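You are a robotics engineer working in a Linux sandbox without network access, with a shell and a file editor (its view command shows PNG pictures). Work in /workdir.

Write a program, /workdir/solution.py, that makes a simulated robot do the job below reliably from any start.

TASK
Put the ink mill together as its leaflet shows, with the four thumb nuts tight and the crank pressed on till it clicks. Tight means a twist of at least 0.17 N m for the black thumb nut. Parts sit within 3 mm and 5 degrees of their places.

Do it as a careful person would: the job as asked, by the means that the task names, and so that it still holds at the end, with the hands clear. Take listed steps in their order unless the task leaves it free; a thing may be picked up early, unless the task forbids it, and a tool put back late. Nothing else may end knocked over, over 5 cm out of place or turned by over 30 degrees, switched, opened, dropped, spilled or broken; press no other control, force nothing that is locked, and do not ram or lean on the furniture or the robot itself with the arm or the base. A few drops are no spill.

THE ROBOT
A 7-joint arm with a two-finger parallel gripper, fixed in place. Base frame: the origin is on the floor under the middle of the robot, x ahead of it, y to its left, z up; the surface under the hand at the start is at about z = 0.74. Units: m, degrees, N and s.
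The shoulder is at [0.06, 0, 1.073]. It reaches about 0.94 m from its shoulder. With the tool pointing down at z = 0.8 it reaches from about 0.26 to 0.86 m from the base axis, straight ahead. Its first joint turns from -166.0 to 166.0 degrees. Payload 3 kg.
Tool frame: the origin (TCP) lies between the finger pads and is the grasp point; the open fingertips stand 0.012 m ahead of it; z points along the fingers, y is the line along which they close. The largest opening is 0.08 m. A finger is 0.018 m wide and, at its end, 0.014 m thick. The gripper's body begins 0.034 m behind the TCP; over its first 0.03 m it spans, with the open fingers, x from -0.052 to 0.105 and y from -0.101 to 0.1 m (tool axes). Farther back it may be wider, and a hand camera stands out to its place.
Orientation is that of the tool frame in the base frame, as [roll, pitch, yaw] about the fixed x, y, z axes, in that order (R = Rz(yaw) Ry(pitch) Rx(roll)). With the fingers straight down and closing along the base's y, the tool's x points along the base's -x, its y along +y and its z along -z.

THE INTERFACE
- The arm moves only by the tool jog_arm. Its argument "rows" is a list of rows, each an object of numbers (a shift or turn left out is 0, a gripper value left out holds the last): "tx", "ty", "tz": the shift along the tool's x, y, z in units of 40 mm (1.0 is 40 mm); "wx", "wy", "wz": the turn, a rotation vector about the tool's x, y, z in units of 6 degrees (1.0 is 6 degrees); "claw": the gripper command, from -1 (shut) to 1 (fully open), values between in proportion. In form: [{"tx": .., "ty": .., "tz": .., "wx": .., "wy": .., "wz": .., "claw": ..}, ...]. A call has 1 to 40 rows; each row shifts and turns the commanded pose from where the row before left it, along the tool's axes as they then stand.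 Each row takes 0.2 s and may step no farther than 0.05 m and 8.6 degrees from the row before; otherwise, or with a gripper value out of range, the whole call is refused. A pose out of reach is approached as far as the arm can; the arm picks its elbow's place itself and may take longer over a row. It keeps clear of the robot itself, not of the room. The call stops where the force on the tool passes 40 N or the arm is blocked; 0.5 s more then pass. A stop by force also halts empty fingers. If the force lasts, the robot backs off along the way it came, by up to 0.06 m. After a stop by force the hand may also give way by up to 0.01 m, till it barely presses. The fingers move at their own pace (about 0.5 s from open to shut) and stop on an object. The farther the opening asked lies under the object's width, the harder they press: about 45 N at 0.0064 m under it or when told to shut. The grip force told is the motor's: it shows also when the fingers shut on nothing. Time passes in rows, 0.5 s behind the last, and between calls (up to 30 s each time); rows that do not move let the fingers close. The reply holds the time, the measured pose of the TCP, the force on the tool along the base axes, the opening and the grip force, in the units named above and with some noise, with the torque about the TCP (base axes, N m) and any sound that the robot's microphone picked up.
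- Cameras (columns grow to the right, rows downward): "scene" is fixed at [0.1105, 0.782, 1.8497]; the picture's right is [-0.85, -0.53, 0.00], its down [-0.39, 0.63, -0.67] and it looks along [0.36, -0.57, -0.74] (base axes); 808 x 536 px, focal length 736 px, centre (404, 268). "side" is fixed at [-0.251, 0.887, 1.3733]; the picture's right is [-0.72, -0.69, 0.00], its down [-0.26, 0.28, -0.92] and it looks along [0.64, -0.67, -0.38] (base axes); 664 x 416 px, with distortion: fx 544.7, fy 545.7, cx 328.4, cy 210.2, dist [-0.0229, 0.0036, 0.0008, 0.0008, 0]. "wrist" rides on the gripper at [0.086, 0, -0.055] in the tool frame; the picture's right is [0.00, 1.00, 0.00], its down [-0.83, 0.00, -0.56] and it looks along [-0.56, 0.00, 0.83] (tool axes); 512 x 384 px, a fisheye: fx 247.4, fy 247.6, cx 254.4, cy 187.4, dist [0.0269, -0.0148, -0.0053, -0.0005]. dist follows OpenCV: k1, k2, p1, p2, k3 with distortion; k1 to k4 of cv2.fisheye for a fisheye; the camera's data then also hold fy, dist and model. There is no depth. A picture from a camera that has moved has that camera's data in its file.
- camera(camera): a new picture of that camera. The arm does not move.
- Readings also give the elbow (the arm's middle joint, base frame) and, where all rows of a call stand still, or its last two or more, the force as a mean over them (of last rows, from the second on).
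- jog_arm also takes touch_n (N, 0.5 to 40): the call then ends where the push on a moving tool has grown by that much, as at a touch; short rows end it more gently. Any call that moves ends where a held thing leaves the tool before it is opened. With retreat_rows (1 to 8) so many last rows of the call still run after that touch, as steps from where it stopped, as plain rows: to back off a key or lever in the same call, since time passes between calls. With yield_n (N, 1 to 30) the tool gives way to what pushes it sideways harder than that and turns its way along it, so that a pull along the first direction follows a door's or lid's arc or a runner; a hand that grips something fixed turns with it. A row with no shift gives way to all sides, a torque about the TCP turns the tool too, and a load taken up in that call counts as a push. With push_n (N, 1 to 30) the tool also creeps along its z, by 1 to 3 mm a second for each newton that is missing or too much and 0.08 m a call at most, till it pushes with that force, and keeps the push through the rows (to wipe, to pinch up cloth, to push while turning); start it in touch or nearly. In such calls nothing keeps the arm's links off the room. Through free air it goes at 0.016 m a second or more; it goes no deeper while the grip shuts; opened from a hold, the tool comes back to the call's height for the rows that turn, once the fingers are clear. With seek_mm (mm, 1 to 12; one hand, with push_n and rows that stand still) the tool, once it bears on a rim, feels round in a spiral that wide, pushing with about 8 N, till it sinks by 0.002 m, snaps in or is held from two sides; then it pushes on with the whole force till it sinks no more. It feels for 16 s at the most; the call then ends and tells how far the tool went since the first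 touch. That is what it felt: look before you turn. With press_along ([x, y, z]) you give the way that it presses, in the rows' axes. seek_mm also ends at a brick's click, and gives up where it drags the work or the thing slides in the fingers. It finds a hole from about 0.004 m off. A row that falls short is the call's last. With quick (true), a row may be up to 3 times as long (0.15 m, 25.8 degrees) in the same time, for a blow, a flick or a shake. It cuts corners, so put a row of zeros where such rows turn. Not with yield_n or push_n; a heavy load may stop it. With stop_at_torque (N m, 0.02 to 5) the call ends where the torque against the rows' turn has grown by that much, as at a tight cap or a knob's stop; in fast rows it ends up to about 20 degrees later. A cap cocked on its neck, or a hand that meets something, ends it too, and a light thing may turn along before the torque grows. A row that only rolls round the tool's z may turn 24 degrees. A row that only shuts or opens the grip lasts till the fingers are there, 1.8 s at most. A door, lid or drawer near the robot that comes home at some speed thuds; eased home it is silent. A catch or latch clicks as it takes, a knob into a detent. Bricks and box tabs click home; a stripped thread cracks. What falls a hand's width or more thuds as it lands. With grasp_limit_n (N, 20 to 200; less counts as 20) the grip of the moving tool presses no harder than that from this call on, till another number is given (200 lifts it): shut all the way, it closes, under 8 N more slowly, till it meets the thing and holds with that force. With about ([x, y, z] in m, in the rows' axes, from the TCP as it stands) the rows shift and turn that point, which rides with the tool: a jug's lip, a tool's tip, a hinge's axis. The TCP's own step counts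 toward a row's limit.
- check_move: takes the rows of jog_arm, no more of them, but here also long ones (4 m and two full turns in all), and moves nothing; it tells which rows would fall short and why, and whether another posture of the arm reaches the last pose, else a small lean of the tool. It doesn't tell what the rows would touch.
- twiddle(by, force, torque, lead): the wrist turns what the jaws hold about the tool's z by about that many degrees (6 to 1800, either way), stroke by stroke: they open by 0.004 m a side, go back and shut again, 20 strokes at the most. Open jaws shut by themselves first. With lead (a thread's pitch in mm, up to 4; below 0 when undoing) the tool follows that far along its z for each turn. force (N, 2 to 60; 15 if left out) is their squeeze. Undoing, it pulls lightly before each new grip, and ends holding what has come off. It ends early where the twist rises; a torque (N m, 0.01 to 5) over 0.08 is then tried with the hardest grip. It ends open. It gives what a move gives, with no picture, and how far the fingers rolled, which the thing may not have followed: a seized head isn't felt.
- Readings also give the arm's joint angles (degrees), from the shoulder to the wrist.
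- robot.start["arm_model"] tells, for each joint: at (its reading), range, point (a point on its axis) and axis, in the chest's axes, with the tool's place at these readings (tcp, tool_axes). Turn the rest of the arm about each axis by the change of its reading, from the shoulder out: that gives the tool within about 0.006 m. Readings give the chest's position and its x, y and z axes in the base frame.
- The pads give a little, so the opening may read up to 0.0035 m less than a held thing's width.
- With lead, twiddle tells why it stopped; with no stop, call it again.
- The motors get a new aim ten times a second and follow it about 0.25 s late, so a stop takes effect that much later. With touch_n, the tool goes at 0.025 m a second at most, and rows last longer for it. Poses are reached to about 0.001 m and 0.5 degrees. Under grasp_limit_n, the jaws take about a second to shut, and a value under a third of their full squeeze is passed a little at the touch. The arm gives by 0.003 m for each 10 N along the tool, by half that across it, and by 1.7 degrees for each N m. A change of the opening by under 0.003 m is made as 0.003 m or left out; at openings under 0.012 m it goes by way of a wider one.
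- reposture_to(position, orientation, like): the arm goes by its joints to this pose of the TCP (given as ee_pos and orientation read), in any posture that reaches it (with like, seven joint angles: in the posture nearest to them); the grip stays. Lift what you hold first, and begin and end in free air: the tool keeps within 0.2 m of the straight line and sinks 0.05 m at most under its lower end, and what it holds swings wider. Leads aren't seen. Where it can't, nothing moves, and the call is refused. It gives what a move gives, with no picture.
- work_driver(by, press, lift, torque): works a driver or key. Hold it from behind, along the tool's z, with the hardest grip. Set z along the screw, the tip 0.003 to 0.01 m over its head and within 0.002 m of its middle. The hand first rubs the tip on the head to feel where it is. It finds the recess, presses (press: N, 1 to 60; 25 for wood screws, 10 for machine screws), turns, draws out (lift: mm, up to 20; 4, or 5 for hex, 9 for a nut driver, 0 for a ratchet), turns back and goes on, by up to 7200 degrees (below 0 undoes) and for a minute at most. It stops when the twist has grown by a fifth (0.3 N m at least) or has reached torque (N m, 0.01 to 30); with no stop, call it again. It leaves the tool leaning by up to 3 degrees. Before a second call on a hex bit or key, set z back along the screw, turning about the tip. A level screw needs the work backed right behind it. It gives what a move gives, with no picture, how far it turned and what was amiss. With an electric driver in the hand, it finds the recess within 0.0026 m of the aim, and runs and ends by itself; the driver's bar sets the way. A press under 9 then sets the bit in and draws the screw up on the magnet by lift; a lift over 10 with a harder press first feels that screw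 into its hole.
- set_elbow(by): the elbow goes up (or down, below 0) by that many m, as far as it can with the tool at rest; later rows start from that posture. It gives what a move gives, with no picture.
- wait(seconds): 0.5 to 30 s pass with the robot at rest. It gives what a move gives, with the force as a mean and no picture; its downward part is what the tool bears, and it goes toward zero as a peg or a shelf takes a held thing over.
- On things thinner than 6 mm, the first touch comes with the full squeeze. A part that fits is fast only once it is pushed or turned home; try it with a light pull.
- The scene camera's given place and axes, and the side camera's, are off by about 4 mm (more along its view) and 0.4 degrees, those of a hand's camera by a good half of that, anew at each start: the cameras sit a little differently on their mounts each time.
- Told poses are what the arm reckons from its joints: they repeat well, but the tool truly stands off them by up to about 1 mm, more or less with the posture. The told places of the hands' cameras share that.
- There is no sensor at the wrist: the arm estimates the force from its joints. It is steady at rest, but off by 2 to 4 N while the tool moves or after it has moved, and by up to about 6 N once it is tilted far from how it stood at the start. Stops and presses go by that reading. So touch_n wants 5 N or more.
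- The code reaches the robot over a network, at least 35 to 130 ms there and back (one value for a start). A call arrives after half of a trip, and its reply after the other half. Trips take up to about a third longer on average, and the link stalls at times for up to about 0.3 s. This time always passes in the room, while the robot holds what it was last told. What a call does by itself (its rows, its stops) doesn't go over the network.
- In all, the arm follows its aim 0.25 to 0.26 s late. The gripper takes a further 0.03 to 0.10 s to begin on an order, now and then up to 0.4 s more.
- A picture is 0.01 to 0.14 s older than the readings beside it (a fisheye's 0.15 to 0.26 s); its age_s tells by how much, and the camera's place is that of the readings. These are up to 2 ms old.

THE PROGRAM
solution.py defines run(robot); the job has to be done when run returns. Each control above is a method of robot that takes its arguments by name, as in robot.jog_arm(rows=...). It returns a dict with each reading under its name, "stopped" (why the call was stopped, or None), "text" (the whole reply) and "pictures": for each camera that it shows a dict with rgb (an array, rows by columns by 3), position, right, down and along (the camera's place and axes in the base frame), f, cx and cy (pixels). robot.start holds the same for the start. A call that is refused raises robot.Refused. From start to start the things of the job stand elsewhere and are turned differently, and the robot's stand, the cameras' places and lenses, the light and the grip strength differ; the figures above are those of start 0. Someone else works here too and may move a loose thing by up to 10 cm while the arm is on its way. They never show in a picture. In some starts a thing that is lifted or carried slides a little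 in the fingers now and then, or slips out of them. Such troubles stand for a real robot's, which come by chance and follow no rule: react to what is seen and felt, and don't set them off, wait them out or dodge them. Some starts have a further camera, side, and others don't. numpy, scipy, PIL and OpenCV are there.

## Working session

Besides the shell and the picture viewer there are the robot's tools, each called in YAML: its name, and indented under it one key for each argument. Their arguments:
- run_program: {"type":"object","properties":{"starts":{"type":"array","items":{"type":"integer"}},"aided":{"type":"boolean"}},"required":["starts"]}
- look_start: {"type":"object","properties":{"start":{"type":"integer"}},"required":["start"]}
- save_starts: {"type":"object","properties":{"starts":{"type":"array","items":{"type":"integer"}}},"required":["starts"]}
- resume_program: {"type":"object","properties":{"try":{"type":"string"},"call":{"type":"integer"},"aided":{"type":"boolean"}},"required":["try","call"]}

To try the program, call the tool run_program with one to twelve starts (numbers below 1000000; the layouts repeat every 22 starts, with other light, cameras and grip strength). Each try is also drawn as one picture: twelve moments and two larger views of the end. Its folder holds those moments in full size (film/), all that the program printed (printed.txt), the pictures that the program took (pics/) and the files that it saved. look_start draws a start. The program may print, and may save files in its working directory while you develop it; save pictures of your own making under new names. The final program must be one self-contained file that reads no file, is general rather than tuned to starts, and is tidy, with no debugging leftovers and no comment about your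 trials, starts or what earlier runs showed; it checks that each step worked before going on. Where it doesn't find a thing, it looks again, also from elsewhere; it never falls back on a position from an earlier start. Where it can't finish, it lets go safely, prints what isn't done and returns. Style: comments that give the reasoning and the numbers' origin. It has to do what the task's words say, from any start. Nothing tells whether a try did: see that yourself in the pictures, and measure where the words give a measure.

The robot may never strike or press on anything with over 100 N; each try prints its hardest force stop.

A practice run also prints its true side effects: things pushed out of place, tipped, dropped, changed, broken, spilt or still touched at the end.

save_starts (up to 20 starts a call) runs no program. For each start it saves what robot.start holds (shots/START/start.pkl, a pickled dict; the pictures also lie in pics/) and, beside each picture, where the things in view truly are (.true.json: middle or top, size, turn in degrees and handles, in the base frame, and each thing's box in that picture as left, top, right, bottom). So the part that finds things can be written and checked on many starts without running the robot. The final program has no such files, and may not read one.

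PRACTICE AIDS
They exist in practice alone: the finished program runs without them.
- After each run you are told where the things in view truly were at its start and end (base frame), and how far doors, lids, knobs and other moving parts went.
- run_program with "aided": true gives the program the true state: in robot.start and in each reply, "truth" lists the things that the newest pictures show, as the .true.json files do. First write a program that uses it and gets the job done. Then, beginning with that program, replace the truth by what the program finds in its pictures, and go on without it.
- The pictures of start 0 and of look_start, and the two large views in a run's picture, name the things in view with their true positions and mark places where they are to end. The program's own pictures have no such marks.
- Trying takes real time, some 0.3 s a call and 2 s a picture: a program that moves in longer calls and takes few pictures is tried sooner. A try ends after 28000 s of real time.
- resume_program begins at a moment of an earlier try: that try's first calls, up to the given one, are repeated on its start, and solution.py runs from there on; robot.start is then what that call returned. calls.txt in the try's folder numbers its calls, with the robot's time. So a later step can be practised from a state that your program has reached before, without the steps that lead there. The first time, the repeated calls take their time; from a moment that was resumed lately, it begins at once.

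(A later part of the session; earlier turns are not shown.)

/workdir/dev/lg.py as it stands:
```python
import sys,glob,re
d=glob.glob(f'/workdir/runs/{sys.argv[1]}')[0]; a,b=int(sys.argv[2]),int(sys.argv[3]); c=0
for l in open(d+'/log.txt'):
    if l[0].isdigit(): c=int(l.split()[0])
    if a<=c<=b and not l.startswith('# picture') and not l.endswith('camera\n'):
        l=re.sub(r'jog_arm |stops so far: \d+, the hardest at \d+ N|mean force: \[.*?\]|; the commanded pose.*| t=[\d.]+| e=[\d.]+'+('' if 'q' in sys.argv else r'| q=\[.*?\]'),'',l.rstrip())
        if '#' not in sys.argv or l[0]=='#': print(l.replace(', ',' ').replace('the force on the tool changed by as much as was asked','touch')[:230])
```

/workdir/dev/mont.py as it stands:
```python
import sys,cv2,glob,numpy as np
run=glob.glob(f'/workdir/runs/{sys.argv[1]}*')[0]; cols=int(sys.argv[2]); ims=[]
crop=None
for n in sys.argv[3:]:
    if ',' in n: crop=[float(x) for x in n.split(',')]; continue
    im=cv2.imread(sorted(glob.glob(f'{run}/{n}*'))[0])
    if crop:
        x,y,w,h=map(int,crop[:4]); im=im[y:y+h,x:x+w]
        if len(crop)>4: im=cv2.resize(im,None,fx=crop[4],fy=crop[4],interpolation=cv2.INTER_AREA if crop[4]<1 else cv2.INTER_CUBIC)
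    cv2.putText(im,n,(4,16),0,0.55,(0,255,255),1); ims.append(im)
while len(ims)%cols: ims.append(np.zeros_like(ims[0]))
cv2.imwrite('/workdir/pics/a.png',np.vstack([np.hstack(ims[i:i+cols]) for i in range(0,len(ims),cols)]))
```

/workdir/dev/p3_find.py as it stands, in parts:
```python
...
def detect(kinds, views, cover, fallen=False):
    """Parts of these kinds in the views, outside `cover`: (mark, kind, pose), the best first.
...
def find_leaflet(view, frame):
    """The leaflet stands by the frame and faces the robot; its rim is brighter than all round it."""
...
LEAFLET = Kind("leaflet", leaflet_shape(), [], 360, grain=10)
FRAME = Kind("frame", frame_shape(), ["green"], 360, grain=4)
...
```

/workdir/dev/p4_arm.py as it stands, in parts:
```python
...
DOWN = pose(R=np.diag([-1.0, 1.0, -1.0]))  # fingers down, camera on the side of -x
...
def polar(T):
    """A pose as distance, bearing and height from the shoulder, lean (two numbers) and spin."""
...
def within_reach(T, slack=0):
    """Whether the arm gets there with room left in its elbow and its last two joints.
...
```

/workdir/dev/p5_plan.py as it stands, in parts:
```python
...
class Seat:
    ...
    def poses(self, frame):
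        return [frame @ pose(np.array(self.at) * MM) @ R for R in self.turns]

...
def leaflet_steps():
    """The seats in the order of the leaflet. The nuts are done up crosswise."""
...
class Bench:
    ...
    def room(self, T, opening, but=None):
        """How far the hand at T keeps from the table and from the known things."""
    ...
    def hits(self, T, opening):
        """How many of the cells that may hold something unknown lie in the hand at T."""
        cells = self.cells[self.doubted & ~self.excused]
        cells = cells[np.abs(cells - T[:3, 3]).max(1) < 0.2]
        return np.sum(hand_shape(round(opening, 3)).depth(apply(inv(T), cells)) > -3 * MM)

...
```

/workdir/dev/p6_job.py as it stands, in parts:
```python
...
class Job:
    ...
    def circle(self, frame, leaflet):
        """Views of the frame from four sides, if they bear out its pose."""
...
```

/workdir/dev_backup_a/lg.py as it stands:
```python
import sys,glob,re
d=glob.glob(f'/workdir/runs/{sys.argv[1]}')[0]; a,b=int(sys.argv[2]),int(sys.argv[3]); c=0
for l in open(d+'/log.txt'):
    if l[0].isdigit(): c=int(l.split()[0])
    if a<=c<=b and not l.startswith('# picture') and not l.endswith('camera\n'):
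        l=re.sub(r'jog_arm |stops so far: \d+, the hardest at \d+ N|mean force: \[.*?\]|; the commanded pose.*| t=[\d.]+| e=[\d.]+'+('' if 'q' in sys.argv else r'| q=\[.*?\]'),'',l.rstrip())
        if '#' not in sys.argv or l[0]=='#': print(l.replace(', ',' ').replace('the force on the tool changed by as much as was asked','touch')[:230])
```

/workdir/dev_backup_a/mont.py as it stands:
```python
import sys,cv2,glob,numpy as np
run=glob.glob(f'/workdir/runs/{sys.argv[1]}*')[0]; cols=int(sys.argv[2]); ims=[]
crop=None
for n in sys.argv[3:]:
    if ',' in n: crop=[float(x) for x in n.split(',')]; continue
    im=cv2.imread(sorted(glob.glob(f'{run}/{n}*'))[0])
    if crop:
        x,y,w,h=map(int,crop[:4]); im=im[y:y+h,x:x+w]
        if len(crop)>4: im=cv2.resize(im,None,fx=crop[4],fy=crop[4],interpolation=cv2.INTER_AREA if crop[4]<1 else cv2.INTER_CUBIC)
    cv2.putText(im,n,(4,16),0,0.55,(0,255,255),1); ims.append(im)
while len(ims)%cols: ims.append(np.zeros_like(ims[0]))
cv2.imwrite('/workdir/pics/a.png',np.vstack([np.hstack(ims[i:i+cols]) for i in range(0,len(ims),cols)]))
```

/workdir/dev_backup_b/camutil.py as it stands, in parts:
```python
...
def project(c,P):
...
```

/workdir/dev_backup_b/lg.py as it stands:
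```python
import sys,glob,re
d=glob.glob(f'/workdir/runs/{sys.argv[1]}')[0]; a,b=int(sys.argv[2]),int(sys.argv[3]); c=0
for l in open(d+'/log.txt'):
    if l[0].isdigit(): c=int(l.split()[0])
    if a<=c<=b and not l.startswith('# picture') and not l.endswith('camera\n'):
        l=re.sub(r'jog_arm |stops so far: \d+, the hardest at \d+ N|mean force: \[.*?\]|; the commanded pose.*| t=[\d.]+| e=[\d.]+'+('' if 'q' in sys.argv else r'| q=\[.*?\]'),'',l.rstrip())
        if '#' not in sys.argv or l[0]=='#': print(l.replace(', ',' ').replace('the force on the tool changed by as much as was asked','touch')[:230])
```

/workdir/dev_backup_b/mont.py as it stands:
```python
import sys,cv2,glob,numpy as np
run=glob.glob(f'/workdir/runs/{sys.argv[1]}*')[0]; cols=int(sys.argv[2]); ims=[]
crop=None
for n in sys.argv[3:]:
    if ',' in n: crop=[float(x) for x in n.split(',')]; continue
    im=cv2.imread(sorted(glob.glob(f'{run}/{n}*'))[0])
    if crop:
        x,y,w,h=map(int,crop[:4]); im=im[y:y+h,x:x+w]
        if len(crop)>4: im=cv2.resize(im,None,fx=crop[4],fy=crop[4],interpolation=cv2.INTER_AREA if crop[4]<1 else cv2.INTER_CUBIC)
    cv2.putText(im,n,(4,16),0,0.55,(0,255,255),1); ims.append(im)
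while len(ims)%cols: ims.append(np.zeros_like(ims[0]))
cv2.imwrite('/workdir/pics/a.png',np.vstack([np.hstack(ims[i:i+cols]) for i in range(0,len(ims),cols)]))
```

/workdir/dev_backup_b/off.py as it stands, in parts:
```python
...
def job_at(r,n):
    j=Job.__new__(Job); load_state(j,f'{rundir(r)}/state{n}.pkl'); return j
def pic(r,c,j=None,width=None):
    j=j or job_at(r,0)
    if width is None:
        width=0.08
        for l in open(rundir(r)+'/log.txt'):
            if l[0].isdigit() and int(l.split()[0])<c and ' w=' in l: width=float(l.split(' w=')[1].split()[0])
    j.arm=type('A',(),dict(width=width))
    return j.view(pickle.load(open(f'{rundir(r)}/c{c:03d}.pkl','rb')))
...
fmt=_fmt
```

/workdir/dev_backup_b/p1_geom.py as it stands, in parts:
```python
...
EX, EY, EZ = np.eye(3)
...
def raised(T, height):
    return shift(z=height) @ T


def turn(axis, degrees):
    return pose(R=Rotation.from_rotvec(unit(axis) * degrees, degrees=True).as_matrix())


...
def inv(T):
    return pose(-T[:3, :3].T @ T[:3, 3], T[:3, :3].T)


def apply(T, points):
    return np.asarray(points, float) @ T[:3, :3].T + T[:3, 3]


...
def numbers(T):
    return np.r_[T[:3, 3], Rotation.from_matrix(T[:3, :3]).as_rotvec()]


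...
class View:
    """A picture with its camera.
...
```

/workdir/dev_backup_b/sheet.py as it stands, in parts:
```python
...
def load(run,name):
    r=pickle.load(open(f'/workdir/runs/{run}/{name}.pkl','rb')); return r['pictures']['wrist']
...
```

```bash
cd /workdir/dev && python lg.py 022_start51 0 52 '#' | cut -c1-150; cat > t.py <<'E'
from off import *
j=job_at('022_start51',1); b=j.bench
print(fmt(numbers(b.frame.T)),fmt(numbers(b.leaflet.T)),fmt(numbers(inv(b.frame.T)@b.leaflet.T)))
seat=leaflet_steps()[1]
for goal in seat.poses(b.frame.T):
  for a in (0,180):
    T=raised(goal,0.015)@turn(EZ,a)@DOWN
    print(within_reach(T),b.room(T,0.021),b.hits(T,0.021),polar(T))
for p in b.parts: print(p.kind.name,apply(inv(b.frame.T),p.T[:3,3]),p.mark,p.known)
E
python t.py; python mont.py 022_start51 1 0,0,1600,1100,0.9 film/00
```

```text
# calibrated [1.4 3.2 -2.3 | 1.5 -0.7 -0.5] 0.189
# calibrated [-1.8 -2.9 -2.3 | -0.4 0.1 0.2] 0.803
# leaflet [-5.5 -6.9 -0.0 | 0.0 -0.0 -0.1]
# found thumb nut 0.989 [-0.208 0.455 -0.000267] 0
# found thumb nut 0.986 [-0.212 0.37 -0.000206] 0
# found cap bar 0.948 [0.108 0.123 -0.000148] 0
# found thumb nut 0.94 [-0.144 0.0105 2.43e-05] 0
# found guard 0.887 [0.00578 -0.366 0.000236] 0
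# found bearing block 0.878 [0.137 0.00848 -7.73e-05] 0
# found hopper 0.869 [0.0842 0.287 -0.000255] 0
# found thumb nut 0.843 [0.0131 0.27 -0.000217] 0
# found bearing block 0.835 [-0.0522 0.399 -0.000285] 0
# found crank 0.832 [-0.228 -0.237 0.00673] 0
# found dish 0.815 [-0.149 -0.374 0.000298] 0
# found bearing block 0.81 [-0.117 0.316 -0.000202] 0
# found cap bar 0.808 [-0.0871 0.171 -0.00011] 0
# found white roller 0.79 [-0.0477 -0.21 0.0238] 0
# found bearing block 0.762 [-0.175 0.276 -0.000152] 0
# found bearing block 0.6 [-0.0216 0.187 -0.000145] 0
# found cap bar 0.576 [0.188 0.0335 -0.000114] 0
# found cap bar 0.468 [-0.12 -0.566 0.000424] 0
# found cap bar 0.443 [-0.349 -0.567 0.000508] 0
# found cap bar 0.426 [0.182 0.148 -0.000193] 0
# found crank 0.338 [-0.0689 0.579 0.00609] 0
# found drive roller 0.333 [-0.0454 0.647 0.0232] 0
# found white roller 0.296 [0.189 0.181 0.0235] 0
# found bearing block 0.285 [-0.116 0.51 -0.00034] 0
# found drive roller 0.268 [-0.111 0.576 0.0233] 0
# found thumb nut 0.266 [-0.0487 -0.0758 5.05e-05] 0
# found thumb nut 0.264 [-0.221 -0.26 0.000244] 0
# found crank 0.256 [0.0166 -0.21 0.00662] 0
# found crank 0.223 [-0.019 0.581 0.00607] 0
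# found drive roller 0.212 [0.126 0.495 0.0233] 0
# found cap bar 0.207 [-0.436 -0.371 0.000402] 0
# found crank 0.205 [-0.107 -0.166 0.00664] 0
# found crank 0.198 [0.126 0.541 0.00605] 0
# ======== step 0 call 29 cpu 24.7
# close look dish 0.774 [-1.2 0.5 -0.0 | 0.0 0.0 -0.3]
# take 2.17 True 0.054 0.068 [0.762 -1.4 0.762 -8.62 -5.07 -59.6] skew 1.48e-15 [3.8 -3.36e-09 21.5]
# gripped 0.0531 [0.2 1.1 0.0 | -0.2 -0.0 0.2]
# in hand 0.0531 0.942 [-0.7 -0.5 1.4 | 0.1 -0.0 0.2]
# in hand 0.0531 0.866 [-0.7 0.1 0.3 | -0.1 -0.5 -0.0]
# frame 0.735 [0.1 0.2 -0.5 | -0.3 -0.0 0.1]
# felt 3.77 [0.8 -0.0 -4.5 | -0.3 -0.0 -0.1] [0.3 1.3 2]
# sought -1.13 [-0.7 1.1 0.8 | 0.1 -0.6 0.2] [-0.1 1.5 0.2]
# frame 0.758 [0.3 -0.1 -0.1 | -0.3 -0.0 0.0]
# seated 1 0.0645 (0.984 0.771) [0.7 0.2 0.1 | 0.5 -0.1 0.1]
# ======== step 1 call 48 cpu 26.3
# close look bearing block 0.96 [1.4 -0.1 -0.0 | -0.0 0.0 1.4]
# take 5 False 0.0148 0.029 [0.654 45.7 0.755 0 -0 180] skew 0 [-8.98e-10 1.39e-09 15]
[663.0 350.8 740.0 | 0.0 -0.0 45.2] [876.9 198.5 740.0 | 0.0 -0.0 61.0] [42.8 -259.1 0.1 | -0.0 0.0 15.8]
True -0.01707457551310583 0 [ 0.75 26.93  0.8   0.05 -0.01 18.25]
False -0.017074575513105723 0 [  0.75  26.93   0.8    0.05  -0.01 198.25]
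False -0.017074575513105723 0 [  0.75  26.93   0.8    0.05  -0.01 198.25]
True -0.01707457551310561 0 [ 0.75 26.93  0.8   0.05 -0.01 18.25]
frame [ 0. -0.  0.] 1.0 True
leaflet [ 0.04 -0.26  0.  ] 1.0 True
thumb nut [-0.21  0.45 -0.  ] 0.988578905008933 True
thumb nut [-0.21  0.37 -0.  ] 0.9864988072518168 True
cap bar [ 0.11  0.12 -0.  ] 0.9478582384980605 True
thumb nut [-0.14  0.01  0.  ] 0.9398078555039772 True
guard [ 0.01 -0.37  0.  ] 0.8872091125021694 False
bearing block [ 0.14  0.01 -0.  ] 0.8781041143537772 True
hopper [ 0.08  0.29 -0.  ] 0.8686854535043526 True
thumb nut [ 0.01  0.27 -0.  ] 0.8433923223015186 True
bearing block [-0.05  0.4  -0.  ] 0.8352143102461319 True
crank [-0.23 -0.24  0.01] 0.831564892216757 True
dish [-0.04 -0.    0.01] 0.7738323791383415 True
bearing block [-0.12  0.32 -0.  ] 0.8099577542397165 True
cap bar [-0.09  0.17 -0.  ] 0.8081738237919038 True
white roller [-0.05 -0.21  0.02] 0.7899411470246366 True
bearing block [-0.17  0.28 -0.  ] 0.7623988417934368 True
bearing block [-0.02  0.19 -0.  ] 0.6002625177034759 True
cap bar [ 0.19  0.03 -0.  ] 0.5756934763540782 True
cap bar [ 0.18  0.15 -0.  ] 0.42638531794481965 False
```

```bash
cd /workdir/dev && ls ../runs/022_start51/pics | head -20; cat > t.py <<'E'
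from off import *
j=job_at('022_start51',1); b=j.bench
im=cv2.imread(sorted(glob.glob('/workdir/runs/022_start51/film/00*'))[0]); print(im.shape)
im2=cv2.imread(sorted(glob.glob('/workdir/runs/022_start51/film/11*'))[0])
cv2.imwrite('/workdir/pics/a.png',np.vstack([im,im2]))
E
python t.py; ls /workdir/shots | tr '\n' ' '; ls /workdir/shots/7 /workdir/shots/7/pics
```

```text
000_scene.json
000_scene.png
000_side.json
000_side.png
000_wrist.json
000_wrist.png
003_wrist.json
003_wrist.png
006_wrist.json
006_wrist.png
009_wrist.json
009_wrist.png
012_wrist.json
012_wrist.png
016_wrist.json
016_wrist.png
019_wrist.json
019_wrist.png
022_wrist.json
022_wrist.png
(400, 640, 3)
0 1 10 11 12 13 14 15 16 17 18 19 2 3 4 5 6 7 8 9 /workdir/shots/7:
pics
start.pkl

/workdir/shots/7/pics:
000_scene.json
000_scene.png
000_scene.true.json
000_side.json
000_side.png
000_side.true.json
000_wrist.json
000_wrist.png
000_wrist.true.json
```

save_starts:
  starts: [51,47]

```text
shots/51: start.pkl, pics/000_scene.true.json, pics/000_wrist.true.json, pics/000_side.true.json
shots/47: start.pkl, pics/000_scene.true.json, pics/000_wrist.true.json, pics/000_side.true.json
```

```bash
cd /workdir/dev && cat > t.py <<'E'
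from off import *
j=job_at('022_start51',1); b=j.bench
S=pickle.load(open('/workdir/shots/51/start.pkl','rb'))
ims=[]
v=View(S['pictures']['scene']); im=v.rgb.copy()
for sh,T in ((LEAFLET.shape,b.leaflet.T),(FRAME.shape,b.frame.T)):
    for p in v.project(apply(T,sh.points[::2])): cv2.circle(im,tuple(np.int32(p)),1,(255,0,0),-1)
ims.append(cv2.resize(im,(1212,804)))
w=pic('022_start51',19,j); ims.append(cv2.resize(w.rgb,(1072,804)))
cv2.imwrite('/workdir/pics/a.png',np.hstack(ims)[...,::-1][:,:2200])
for k in ('scene','wrist'):
    v=View(S['pictures'][k]); print(k,[(m,fmt(numbers(T))) for m,_,T in detect([FRAME],[v],[])], (lambda T: T is not None and fmt(numbers(T)))(find_leaflet(v,b.frame.T)))
E
python t.py; python lg.py 022_start51 0 29 | cut -c1-130 | grep -v found
```

```text
scene [(np.float64(0.21207235660321042), '[634.4 342.8 740.0 | 0.0 0.0 -44.1]')] False
wrist [(np.float64(0.6245723362631971), '[662.1 354.1 740.0 | -0.0 0.0 45.4]')] False
1 ((rows 19)) p=[0.6347 0.3419 0.8895] F=[-2.2 0.4 -0.7] M=[-0.02 -0.1 -0.03] w=0.0799 g=0.1
3 ((rows 27)) p=[0.6344 0.3434 0.8904] F=[1.0 0.2 -0.6] M=[-0.13 -0.12 0.0] w=0.0799 g=0.1
5 ((rows 27)) p=[0.6343 0.3436 0.8899] F=[-0.5 -0.7 0.2] M=[0.04 -0.14 -0.04] w=0.0799 g=0.1
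7 ((rows 25)) p=[0.6346 0.3425 0.8898] F=[-0.5 0.1 -0.7] M=[-0.09 0.04 -0.01] w=0.0799 g=0.0
# calibrated [1.4 3.2 -2.3 | 1.5 -0.7 -0.5] 0.189
9 ((rows 40)) p=[0.4875 0.2511 0.8896] F=[0.3 0.3 -0.4] M=[0.09 0.17 0.01] w=0.0799 g=0.1
10 ((rows 10)) p=[0.6614 0.3543 0.8905] F=[0.9 -0.3 -0.8] M=[0.05 0.24 -0.01] w=0.0799 g=0.0
12 ((rows 21)) p=[0.6624 0.354 0.8901] F=[0.3 0.0 -0.2] M=[-0.03 -0.03 -0.01] w=0.0799 g=0.1
14 ((rows 26)) p=[0.6621 0.3538 0.8887] F=[-0.8 0.0 -1.2] M=[0.18 0.05 -0.09] w=0.0799 g=0.1
16 ((rows 22)) p=[0.6623 0.3539 0.8903] F=[-0.2 0.9 0.5] M=[-0.01 -0.02 0.17] w=0.0799 g=0.0
# calibrated [-1.8 -2.9 -2.3 | -0.4 0.1 0.2] 0.803
18 ((rows 32)) p=[0.6488 0.3375 0.9505] F=[1.3 1.5 -1.3] M=[-0.23 0.12 0.04] w=0.0799 g=0.0
20 ((rows 10)) p=[0.4569 0.5263 0.95] F=[1.0 0.3 -1.4] M=[0.15 0.07 -0.07] w=0.0799 g=0.1
22 ((rows 9)) p=[0.2822 0.3486 0.9499] F=[-0.1 0.6 0.3] M=[0.08 -0.01 -0.08] w=0.0799 g=0.1
24 ((rows 10)) p=[0.4734 0.1604 0.9501] F=[0.2 1.2 -0.9] M=[0.0 0.25 -0.17] w=0.0799 g=0.0
26 ((rows 10)) p=[0.6637 -0.0318 0.9506] F=[-1.6 1.2 -0.8] M=[-0.04 -0.2 -0.07] w=0.0799 g=0.2
28 ((rows 10)) p=[0.8167 0.1419 0.9498] F=[-0.5 -0.6 0.6] M=[0.2 -0.26 -0.09] w=0.0799 g=0.1
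# leaflet [-5.5 -6.9 -0.0 | 0.0 -0.0 -0.1]
# ======== step 0 call 29 cpu 24.7
```

View /workdir/pics/a.png

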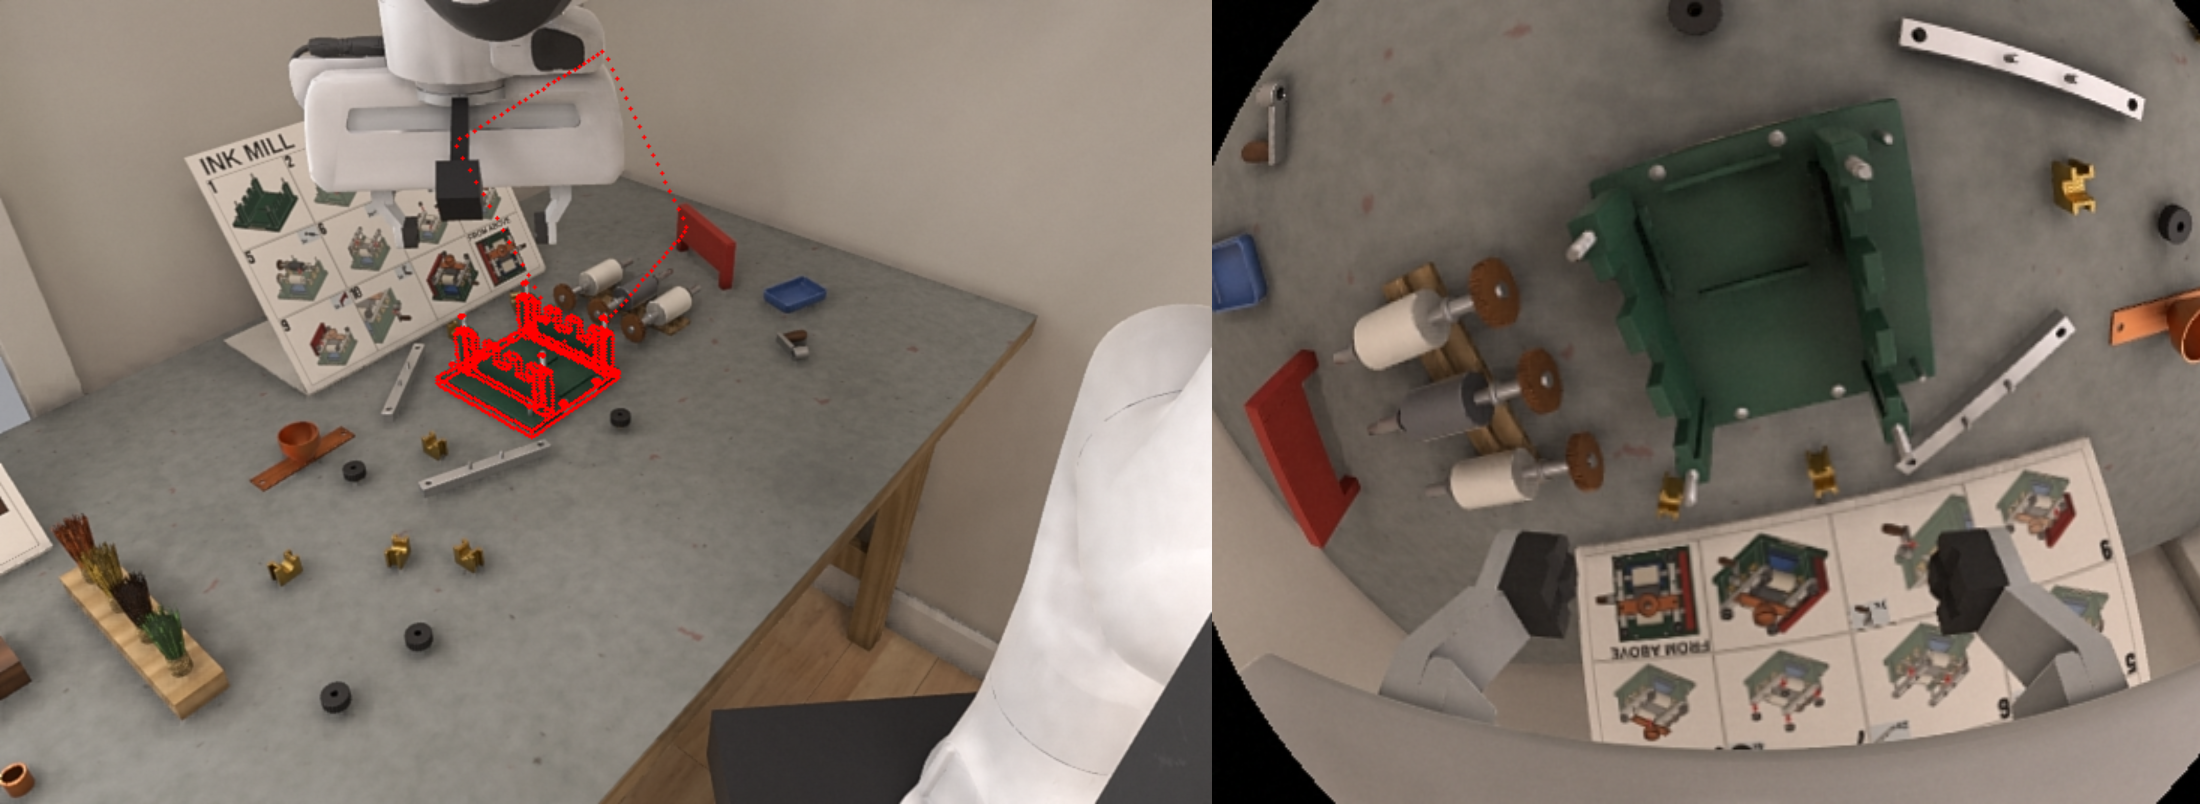

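```bash
cd /workdir/dev && python lg.py 022_start45 185 500 '#' | grep -v -E '^# (frame|elbow|identify)' | cut -c1-135 | head -120
```

```text
# felt -0.441 [-0.3 0.8 0.4 | 0.2 -0.3 -0.0] [-0.8 1.7 -0.4]
# seated 0.831 -0.986 (0.935 0.882) [0.5 -1.2 -1.0 | -0.3 0.0 -0.1]
# ======== step 10 call 189 cpu 139
# close look cap bar 0.906 [0.2 1.0 -0.0 | -0.0 0.0 -0.1]
# take 0.303 True 0.0416 0.056 [0.534 -6.53 0.765 0 -0 -9.21] skew 0 [-1.02e-08 1.25e-09 25.5]
# gripped 0.041 [-0.5 1.1 -0.5 | 0.0 -0.2 0.2]
# or slid 0.808 0.819 [0.2 -0.3 0.1 | -0.3 -1.9 -0.3]
# in hand 0.041 0.808 [-0.2 -0.2 0.1 | -0.1 -0.4 -0.1]
# MISS it slipped out of the fingers
# found cap bar 0.596 [0.00229 -0.0656 0.0694] 47.6
# found cap bar 0.497 [0.00978 -0.0782 0.007] 90
# studied cap bar 0.516 51.5 [0.729 -0.283 0.623]
# TROUBLE it slipped out of the fingers
# close look cap bar 0.891 [-0.3 0.2 -0.0 | 0.0 -0.0 -0.0]
# take 2.4 True 0.014 0.028 [0.467 32.3 0.755 9.18 -3.96 66.7] skew 4.91e-16 [-38.7 -4.61e-10 22.4]
# gripped 0.0133 [-0.1 -0.2 0.9 | -0.2 -0.3 -0.1]
# in hand 0.0133 0.955 [-0.5 -0.2 0.4 | 0.0 -0.0 -0.2]
# or slid 0.812 0.849 [0.1 -0.0 -0.3 | 0.0 -1.2 0.0]
# in hand 0.0133 0.812 [0.3 -0.0 0.0 | 0.0 -0.2 0.0]
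# felt 19.4 [-3.0 -0.1 -19.1 | -0.2 0.2 0.1] [0.2 1.2 -1.8]
# sought 14.1 [-0.8 -2.7 -14.2 | 0.1 -2.3 3.7] [1.6 0.3 -0.3]
# TROUBLE it doesn't go in
# or slid 0.612 0.821 [-0.1 0.0 -0.3 | -0.3 -2.9 0.1] SLID
# in hand 0.0133 0.821 [-0.1 0.0 -0.3 | -0.3 -2.9 0.1]
# or slid 0.812 0.828 [-0.3 0.0 0.2 | -0.0 0.0 -0.0]
# in hand 0.0133 0.812 [-0.2 0.0 0.1 | -0.0 -0.0 -0.0]
# felt 15 [-2.9 0.3 -14.8 | -0.3 -0.2 -0.0] [-1.2 1.4 1.7]
# sought 14.6 [-1.2 0.4 -14.6 | 0.4 -0.6 -0.0] [-1 -0.5 0.8]
# TROUBLE it doesn't go in
# in hand 0.0133 0.91 [-0.0 0.0 0.0 | -0.0 -0.1 -0.0]
# studied cap bar 0.894 0.115 [0.00183 0.000827 1]
# close look cap bar 0.89 [0.3 -0.5 -0.0 | -0.0 -0.0 -0.2]
# take 2.41 True 0.014 0.028 [0.547 -33 0.756 6.74 -7.39 42.4] skew 0.0474 [-38.7 -2.39e-12 22.5]
# gripped 0.0133 [-0.4 -0.3 0.4 | 0.4 -0.4 0.4]
# in hand 0.0133 0.851 [0.0 0.2 -0.1 | 0.0 -0.1 0.0]
# in hand 0.0133 0.915 [-0.4 0.0 0.2 | 0.0 -0.2 0.1]
# felt 16.9 [-3.5 -1.0 -16.5 | -0.2 -0.5 0.1] [-1.7 -0.3 -1.1]
# sought 0.559 [0.4 0.4 -0.6 | -0.2 0.2 0.2] [-1.8 0.4 -1.1]
# seated 0.968 0.419 (0.85 0.595) [0.6 -0.3 0.4 | 0.3 0.2 -0.5]
# ======== step 11 call 258 cpu 150
# close look cap bar 0 [0.6 4.6 1.4 | 1.8 -0.7 1.5]
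# MISS it isn't where it was
# gone cap bar 0.497 (0.303) [0.00978 -0.0782 0.007]
# found cap bar 0.39 [-0.0117 -0.0959 0.0366] 28.2
# studied cap bar 0.533 28.2 [0.419 -0.218 0.881]
# TROUBLE it isn't where it was
# close look cap bar 0.345 [12.1 1.1 -5.5 | -0.0 0.0 -0.0]
# studied cap bar 0.531 28.2 [0.419 -0.218 0.881]
# close look cap bar 0.435 [20.3 2.9 -9.0 | 0.0 -0.0 0.1]
# close look cap bar 0 [5.4 0.4 -2.5 | -0.0 0.0 -0.1]
# MISS it isn't where it was
# found cap bar 0.45 [-0.00532 -0.134 0.00705] 90
# studied cap bar 0.23 105 [-0.0428 0.966 -0.254]
# studied cap bar 0.0118 0 [-1.59e-10 1.43e-11 1]
# found cap bar 0.444 [-0.00686 -0.141 0.0408] 111
# found cap bar 0.419 [-0.437 -0.157 0.0127] 106
# found cap bar 0.223 [0.00191 -0.14 4.89e-05] 0
# studied cap bar 0.509 111 [-0.339 0.868 -0.364]
# TROUBLE it isn't where it was
# close look cap bar 0.103 [4.1 -2.2 -9.0 | -2.2 5.7 -2.4]
# MISS it isn't where it was
# found cap bar 0.453 [-0.00307 -0.131 0.00704] 90
# studied cap bar 0.239 103 [-0.033 0.974 -0.226]
# studied cap bar 0.0177 106 [-0.0208 0.963 -0.269]
# found cap bar 0.577 [-0.0187 -0.134 0.0379] 69.3
# found cap bar 0.499 [-0.435 -0.164 0.00173] 15.3
# found cap bar 0.199 [0.00823 -0.139 0.00705] 90
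# studied cap bar 0.394 69.3 [0.354 0.866 0.353]
# studied cap bar 0.0302 15.3 [-0.00289 0.263 0.965]
# found cap bar 0.328 [-0.0161 -0.129 0.012] 80.8
# found cap bar 0.262 [-0.135 -0.557 0.00743] 90
# found cap bar 0.248 [-0.0119 -0.135 0.0299] 110
# found cap bar 0.686 [-0.0211 -0.131 0.042] 85.9
# studied cap bar 0.734 70.1 [0.425 0.839 0.34]
# TROUBLE it isn't where it was
# close look cap bar 0.825 [-5.1 2.2 1.0 | -0.0 -0.1 -0.0]
# take 17.3 False 0.012 0.027 [0.677 -17.8 0.78 36.7 -8.51 112] skew 2.42 [0 6 0]
# gripped 0 [-0.3 0.0 -0.7 | 0.3 -0.1 0.0]
# TROUBLE the fingers don't get hold of it
# close look cap bar 0.377 [-3.8 0.8 2.8 | 1.4 2.7 1.1]
# studied cap bar 0.696 87.7 [0.0811 0.996 0.0403]
# close look cap bar 0.537 [1.1 -0.1 -0.1 | 0.0 0.1 0.0]
# take 16.8 False 0.012 0.027 [0.682 -17.5 0.756 18.6 7.45 112] skew 2.31 [0.805 6 4.4]
# gripped 0.013 [0.3 0.7 -0.2 | 0.1 0.2 0.2]
# or slid 0.145 0.476 [-2.8 1.2 -4.9 | -0.2 1.3 -1.1]
# in hand 0.013 0.145 [0.2 0.0 0.2 | 0.0 0.1 0.1]
# or slid 0 0.16 [-5.8 0.0 1.1 | 0.0 16.0 1.0]
# in hand 0.013 0 [-0.0 0.0 0.1 | 0.0 0.0 0.1]
# studied cap bar 0.588 0 [-1.01e-10 1.7e-10 1]
# close look cap bar 0.729 [4.3 0.4 -0.0 | -0.0 -0.0 0.1]
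# take 0.303 True 0.0416 0.056 [0.568 -26.7 0.766 0 -0 -89.3] skew 1.95e-16 [6.96e-09 1.37e-09 25.5]
# gripped 0 [0.6 0.4 -1.6 | 0.2 -0.2 -0.1]
# TROUBLE the fingers don't get hold of it
# close look cap bar 0.591 [-5.0 -0.1 -0.0 | 0.0 0.0 -0.9]
# take 0.303 True 0.0416 0.056 [0.573 -26.7 0.766 0 -0 89.8] skew 1.53e-24 [1.04e-08 -1.91e-09 25.5]
# gripped 0 [-0.3 -0.3 -1.5 | 0.2 -0.0 -0.1]
# TROUBLE the fingers don't get hold of it
# close look cap bar 0.326 [6.5 -0.1 -0.0 | 0.0 -0.0 -0.3]
# studied cap bar 0.746 0 [-1.48e-10 1.68e-10 1]
# close look cap bar 0.511 [-1.0 0.1 -0.0 | -0.0 -0.0 0.2]
# take 1.22 True 0.014 0.028 [0.587 -26.7 0.756 0 -0 0.129] skew 1.66e-16 [1.5e-09 -2.53e-09 15.5]
# gripped 0.0126 [-0.4 -0.1 0.0 | 0.1 -0.1 -0.1]
# or slid 0.566 0.603 [6.0 -0.0 4.0 | -0.0 -1.2 0.0]
# in hand 0.0126 0.566 [-1.5 -0.0 3.6 | 0.0 -0.2 -0.0]
# or slid 0.59 0.597 [9.7 -0.1 -0.2 | 0.0 0.1 0.1]
# in hand 0.0126 0.59 [-0.6 -0.1 -0.2 | 0.0 0.1 0.1]
# felt 7.11 [0.5 0.2 -17.6 | -0.2 0.1 0.0] [0 -0.1 -1.3]
# sought 6.81 [3.8 0.6 -17.3 | 0.0 0.3 1.0] [-1 0.5 4.4]
# TROUBLE it doesn't go in
# or slid 0.586 0.612 [2.2 -0.0 -0.2 | 0.2 0.2 -0.2]
# in hand 0.0126 0.586 [0.1 -0.0 -0.3 | -0.0 0.0 -0.2]
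# felt 6.92 [0.3 0.2 -17.4 | 0.1 0.2 -0.4] [-0.7 0.9 -1.1]
# sought 6.93 [0.9 2.2 -17.4 | 0.1 0.3 0.8] [-0.8 -1.2 4.9]
# TROUBLE it doesn't go in
# or slid 0.603 0.626 [1.1 0.1 -0.7 | 0.1 -2.8 0.1]
# in hand 0.0126 0.603 [0.5 0.1 0.8 | -0.0 -0.3 -0.0]
# studied cap bar 0.735 0.143 [-0.00187 -0.00165 1]
# close look cap bar 0.636 [0.2 -0.2 0.0 | -0.0 -0.0 0.3]
# take 0.314 True 0.0416 0.056 [0.697 13.9 0.766 0 -0 79.2] skew 0.107 [-0.042 -1.44e-12 25.5]
# gripped 0 [-0.3 -0.6 -1.5 | 0.1 -0.2 -0.1]
```

```bash
cd /workdir/dev && ls ../runs/022_start45 | grep -E '^s(19|20|2[5-9]|3|4).*jpg' | tr '\n' ' '; grep -n identify ../runs/022_start45/log.txt | tail -8 | cut -c1-200
```

```text
s191near.jpg s196held.jpg s203study0.jpg s203study1.jpg s205near.jpg s250held.jpg s258in.jpg s260near.jpg s267study0.jpg s267study1.jpg s269near.jpg s274study0.jpg s274study1.jpg s276near.jpg s278near.jpg s285study0.jpg s285study1.jpg s289study0.jpg s289study1.jpg s305study0.jpg s305study1.jpg s307near.jpg s314study0.jpg s314study1.jpg s318study0.jpg s318study1.jpg s334study0.jpg s334study1.jpg s338study0.jpg s338study1.jpg s368study0.jpg s368study1.jpg s370near.jpg s378near.jpg s382study0.jpg s382study1.jpg s384near.jpg s389held.jpg s391held.jpg s398study0.jpg s398study1.jpg s400near.jpg s408near.jpg s415near.jpg s419study0.jpg s419study1.jpg s421near.jpg s426held.jpg s428held.jpg s436held.jpg s446held.jpg s453study0.jpg s453study1.jpg s455near.jpg s462near.jpg s470near.jpg s475held.jpg s477held.jpg s479held.jpg s481held.jpg s488study0.jpg s488study1.jpg s490near.jpg 639:# identify ((0.394 69.3) (0.0442 64.2) (0.24 115))
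647:# identify ((0.00566 21) (0.0302 15.3))
687:# identify ((0.734 70.1) (0 85.9) (0.268 125))
714:# identify ((0.0492 70.1) (0.0667 66.5) (0.696 87.7))
744:# identify ((0.569 87.4) (0.361 97.4) (0.588 0))
782:# identify ((0.634 0) (0.622 0) (0.746 0))
845:# identify ((0.735 0.143) (0.705 0.143) (0.662 0))
915:# identify ((0.66 0.174) (0.652 0.174) (0.646 0))
```

```bash
cd /workdir/dev && python mont.py 022_start45 3 150,100,724,560,0.9 s196held s203study0 s260near s398study0 s419study0 s421near
```

```text
(no output)
```

View /workdir/pics/a.png

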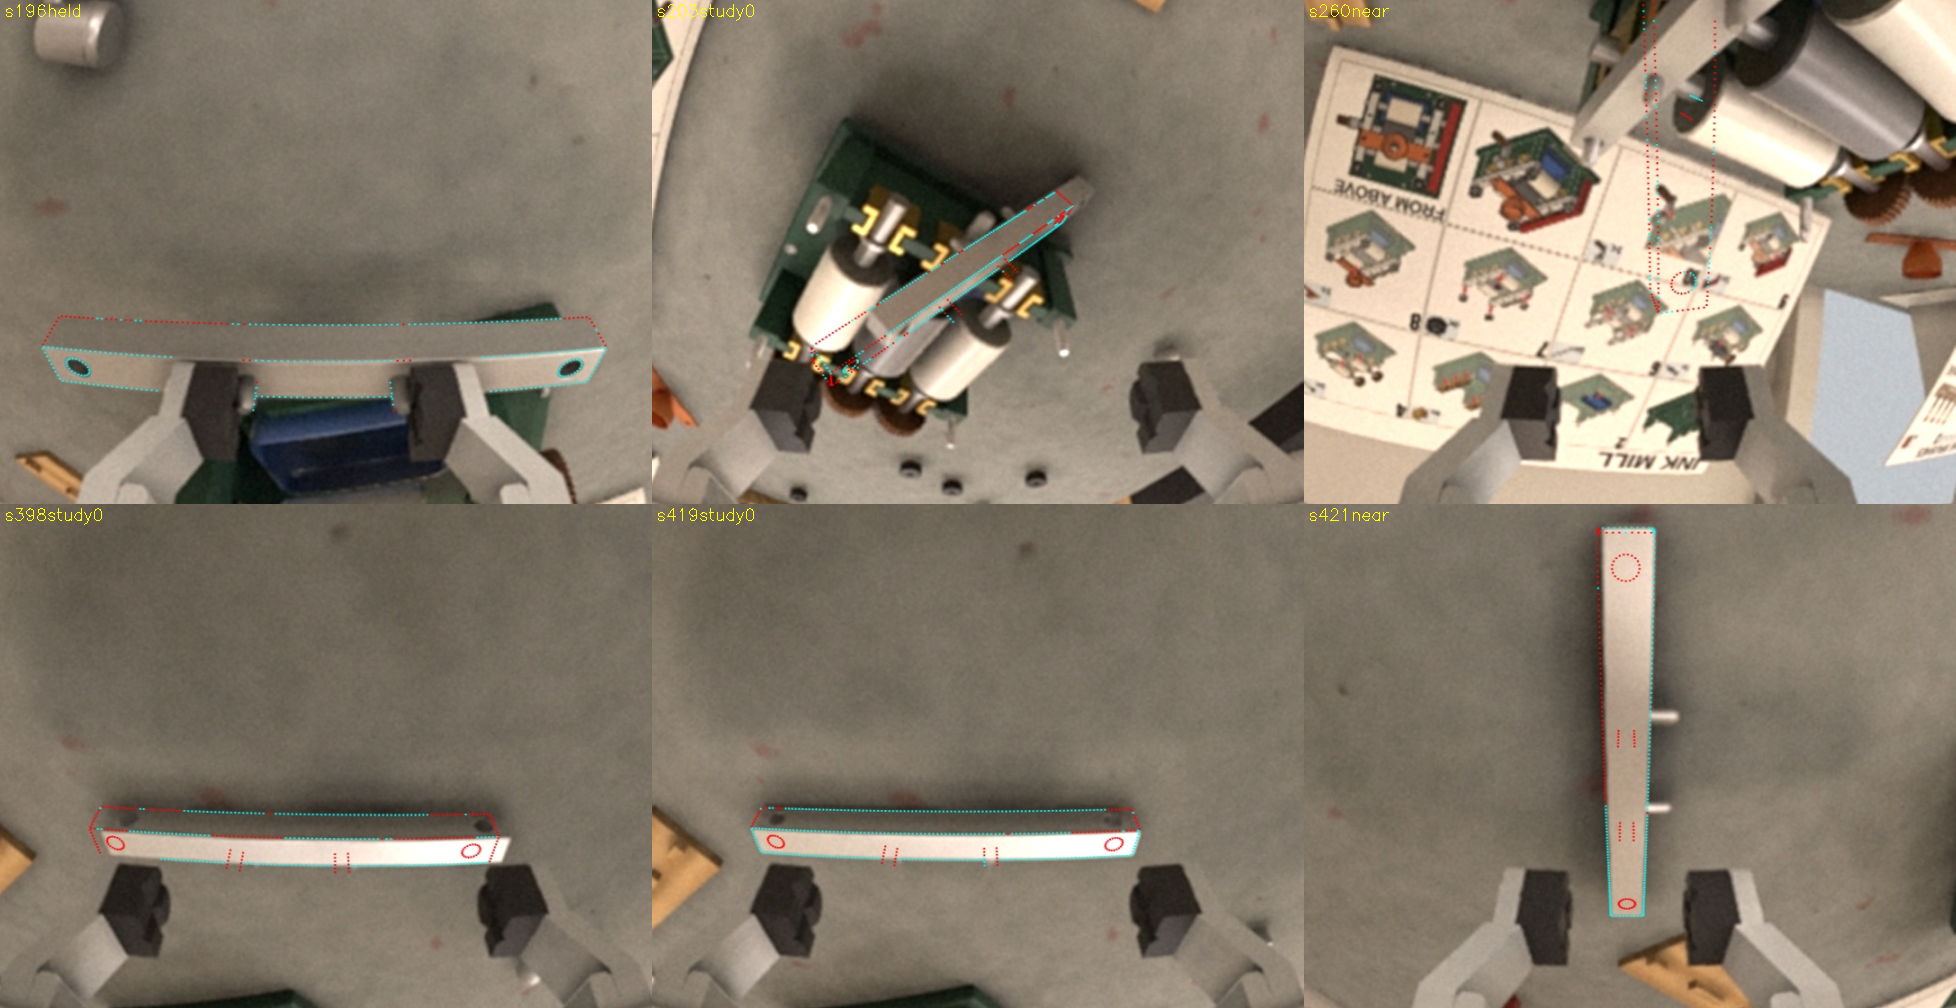

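```bash
cd /workdir/dev && python lg.py 022_start49 785 960 '#' | grep -v -E '^# (frame|elbow)' | cut -c1-135 | head -75
```

```text
# felt -0.0445 [-0.3 -0.3 0.0 | 0.2 0.0 -0.1] [1.3 0.6 -0.9]
# seated 0.952 -0.101 (0.983 0.974) [0.2 -0.1 -0.1 | -0.1 0.2 0.3]
# ======== step 17 call 788 cpu 168
# identify ((0.732 0.332) (0.431 0.514) (0.732 0.331))
# studied guard 0.732 0.332 [-0.000864 -0.00573 1]
# close look guard 0.992 [-0.3 -0.4 -0.0 | 0.0 0.0 -0.0]
# take 1.71 True 0.0158 0.03 [0.8 -35 0.814 0 -0 41] skew 0.328 [0.0648 -1.44e-12 75]
# gripped 0.0154 [0.1 0.6 -1.1 | -0.0 -0.3 -0.0]
# in hand 0.0154 0.914 [-0.1 0.2 -0.5 | 0.1 -0.3 -0.0]
# MISS it slipped out of the fingers
# found guard 0.982 [0.0528 -0.362 0.00806] 90
# found guard 0.229 [0.0155 -0.3 0.0084] 5.69
# identify ((0.705 90.2) (0.233 90.1) (0.706 90.2))
# studied guard 0.706 90.2 [0.000557 -1 -0.00284]
# TROUBLE it slipped out of the fingers
# close look guard 0.855 [-0.5 0.0 -2.2 | -0.0 0.1 0.0]
# take 7.33 False 0.0134 0.027 [0.737 -38.1 0.757 -20.8 -34.2 149] skew 0.0319 [36.5 -66.2 44]
# gripped 0.0135 [1.4 -0.7 -0.8 | 0.0 0.2 -0.0]
# or slid 0.769 0.771 [0.2 0.4 -0.4 | -0.3 0.0 -0.3]
# in hand 0.0135 0.769 [0.1 0.4 -0.3 | -0.2 -0.0 -0.2]
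# or slid 0.738 0.741 [0.7 -0.2 -0.4 | -0.2 0.1 -0.3]
# in hand 0.0135 0.738 [0.6 -0.1 -0.3 | -0.2 0.1 -0.2]
# identify ((0.0899 0.159) (0.118 0.159) (0.831 90))
# studied guard 0.831 90 [-1.56e-09 -1 3.56e-10]
# close look guard 0.875 [-0.7 0.0 -3.1 | 0.0 0.3 -0.0]
# take 12.9 False 0.0134 0.051 [0.401 -25.4 0.761 -32.9 -23.9 135] skew 8 [38.3 66.2 49.6]
# gripped 0.0135 [1.1 -0.9 -0.3 | 0.1 0.2 0.5]
# or slid 0.549 0.8 [-0.7 0.4 -1.0 | 3.2 -0.2 1.3] SLID
# in hand 0.0135 0.8 [-0.7 0.4 -1.0 | 3.2 -0.2 1.3]
# or slid 0.758 0.751 [-0.3 0.0 0.0 | -0.2 0.3 -0.1]
# in hand 0.0135 0.758 [-0.1 0.0 -0.0 | -0.2 0.1 -0.0]
# identify ((0.0493 1.36) (0.054 1.36) (0.703 90))
# studied guard 0.703 90 [2.91e-10 1 3.44e-10]
# close look guard 0.532 [0.8 -0.0 1.5 | -0.0 -0.0 -0.0]
# take 21 False 0.0134 0.032 [0.467 -34.4 0.762 -29.8 -12.1 -48.1] skew 13.7 [-8.54 -66.2 22]
# gripped 0.0138 [-0.0 -0.1 -1.1 | -0.1 0.0 0.1]
# or slid 0.325 0.957 [0.7 0.1 11.9 | -0.1 11.3 0.4] SLID
# in hand 0.0138 0.957 [0.7 0.1 11.9 | -0.1 11.3 0.4]
# in hand 0.0138 0.97 [-0.0 0.0 0.1 | -0.0 -0.0 -0.0]
# identify ((0.00868 0.281) (0.018 0.281) (0.87 90))
# studied guard 0.87 90 [1.47e-09 -1 4.84e-10]
# close look guard 0.907 [-1.2 -0.0 -1.3 | -0.0 0.1 0.0]
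# take 23 False 0.0134 0.051 [0.41 -38.8 0.761 34.9 20.9 -49.6] skew 8 [38.3 66.2 49.6]
# gripped 0.0135 [0.3 -0.2 -1.0 | 0.0 -0.1 0.3]
# or slid 0.515 0.88 [-0.1 0.4 -1.3 | 3.6 -0.3 1.7] SLID
# in hand 0.0135 0.88 [-0.1 0.4 -1.3 | 3.6 -0.3 1.7]
# MISS it slipped out of the fingers
# found guard 0.966 [-0.206 -0.157 0.00787] 90
# identify ((0.741 89.8) (0.127 90) (0.742 89.8))
# studied guard 0.742 89.8 [-0.00312 -1 0.00431]
# TROUBLE it slipped out of the fingers
# close look guard 0.865 [0.9 -0.0 -2.1 | 0.0 0.3 -0.0]
# take 8.53 False 0.0134 0.051 [0.435 -25.5 0.761 -40.6 2.98 76.4] skew 8.14 [38.2 -66.2 51]
# gripped 0.0135 [0.5 0.1 -0.9 | -0.1 -0.3 -0.0]
# or slid 0.527 0.783 [-0.2 -0.1 -0.7 | -3.0 0.2 -1.5] SLID
# in hand 0.0135 0.783 [-0.2 -0.1 -0.7 | -3.0 0.2 -1.5]
# or slid 0.753 0.756 [1.1 -0.1 -0.6 | -0.1 0.1 -0.5]
# in hand 0.0135 0.753 [1.0 -0.1 -0.5 | -0.1 0.0 -0.4]
# identify ((0.0723 0.76) (0.148 0.76) (0.914 90))
# studied guard 0.914 90 [-1.42e-09 -1 6.43e-10]
# close look guard 0.839 [0.4 0.0 -1.7 | 0.0 0.1 0.0]
# take 13.2 False 0.0134 0.051 [0.355 -30.5 0.763 -35.9 -20.8 106] skew 11.6 [37.6 -66.2 53.3]
# gripped 0.0135 [-0.5 -0.9 -0.3 | 0.2 -0.2 0.2]
# or slid 0.549 0.848 [-0.6 -0.0 0.0 | -1.9 1.0 -1.9] SLID
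# in hand 0.0135 0.848 [-0.6 -0.0 0.0 | -1.9 1.0 -1.9]
# or slid 0.731 0.746 [0.2 0.1 -0.0 | -0.1 0.3 0.2]
# in hand 0.0135 0.731 [0.4 0.1 -0.2 | -0.1 0.2 0.1]
# identify ((0.106 5.46) (0.123 5.46) (0.842 90))
# studied guard 0.842 90 [-1.15e-09 -1 3.83e-10]
# close look guard 0.767 [-0.2 0.0 -1.8 | -0.0 0.2 0.0]
# take 18.3 False 0.0134 0.051 [0.357 -30.6 0.763 -37 -18.8 103] skew 11.6 [37.6 -66.2 53.3]
# gripped 0.0135 [0.2 -0.8 -0.4 | -0.1 -0.4 0.1]
# or slid 0.389 0.845 [-1.0 -0.4 0.2 | -4.0 0.7 -3.8] SLID
# in hand 0.0135 0.845 [-1.0 -0.4 0.2 | -4.0 0.7 -3.8]
# or slid 0.788 0.782 [0.9 0.0 -0.7 | 0.5 0.3 0.9]
```

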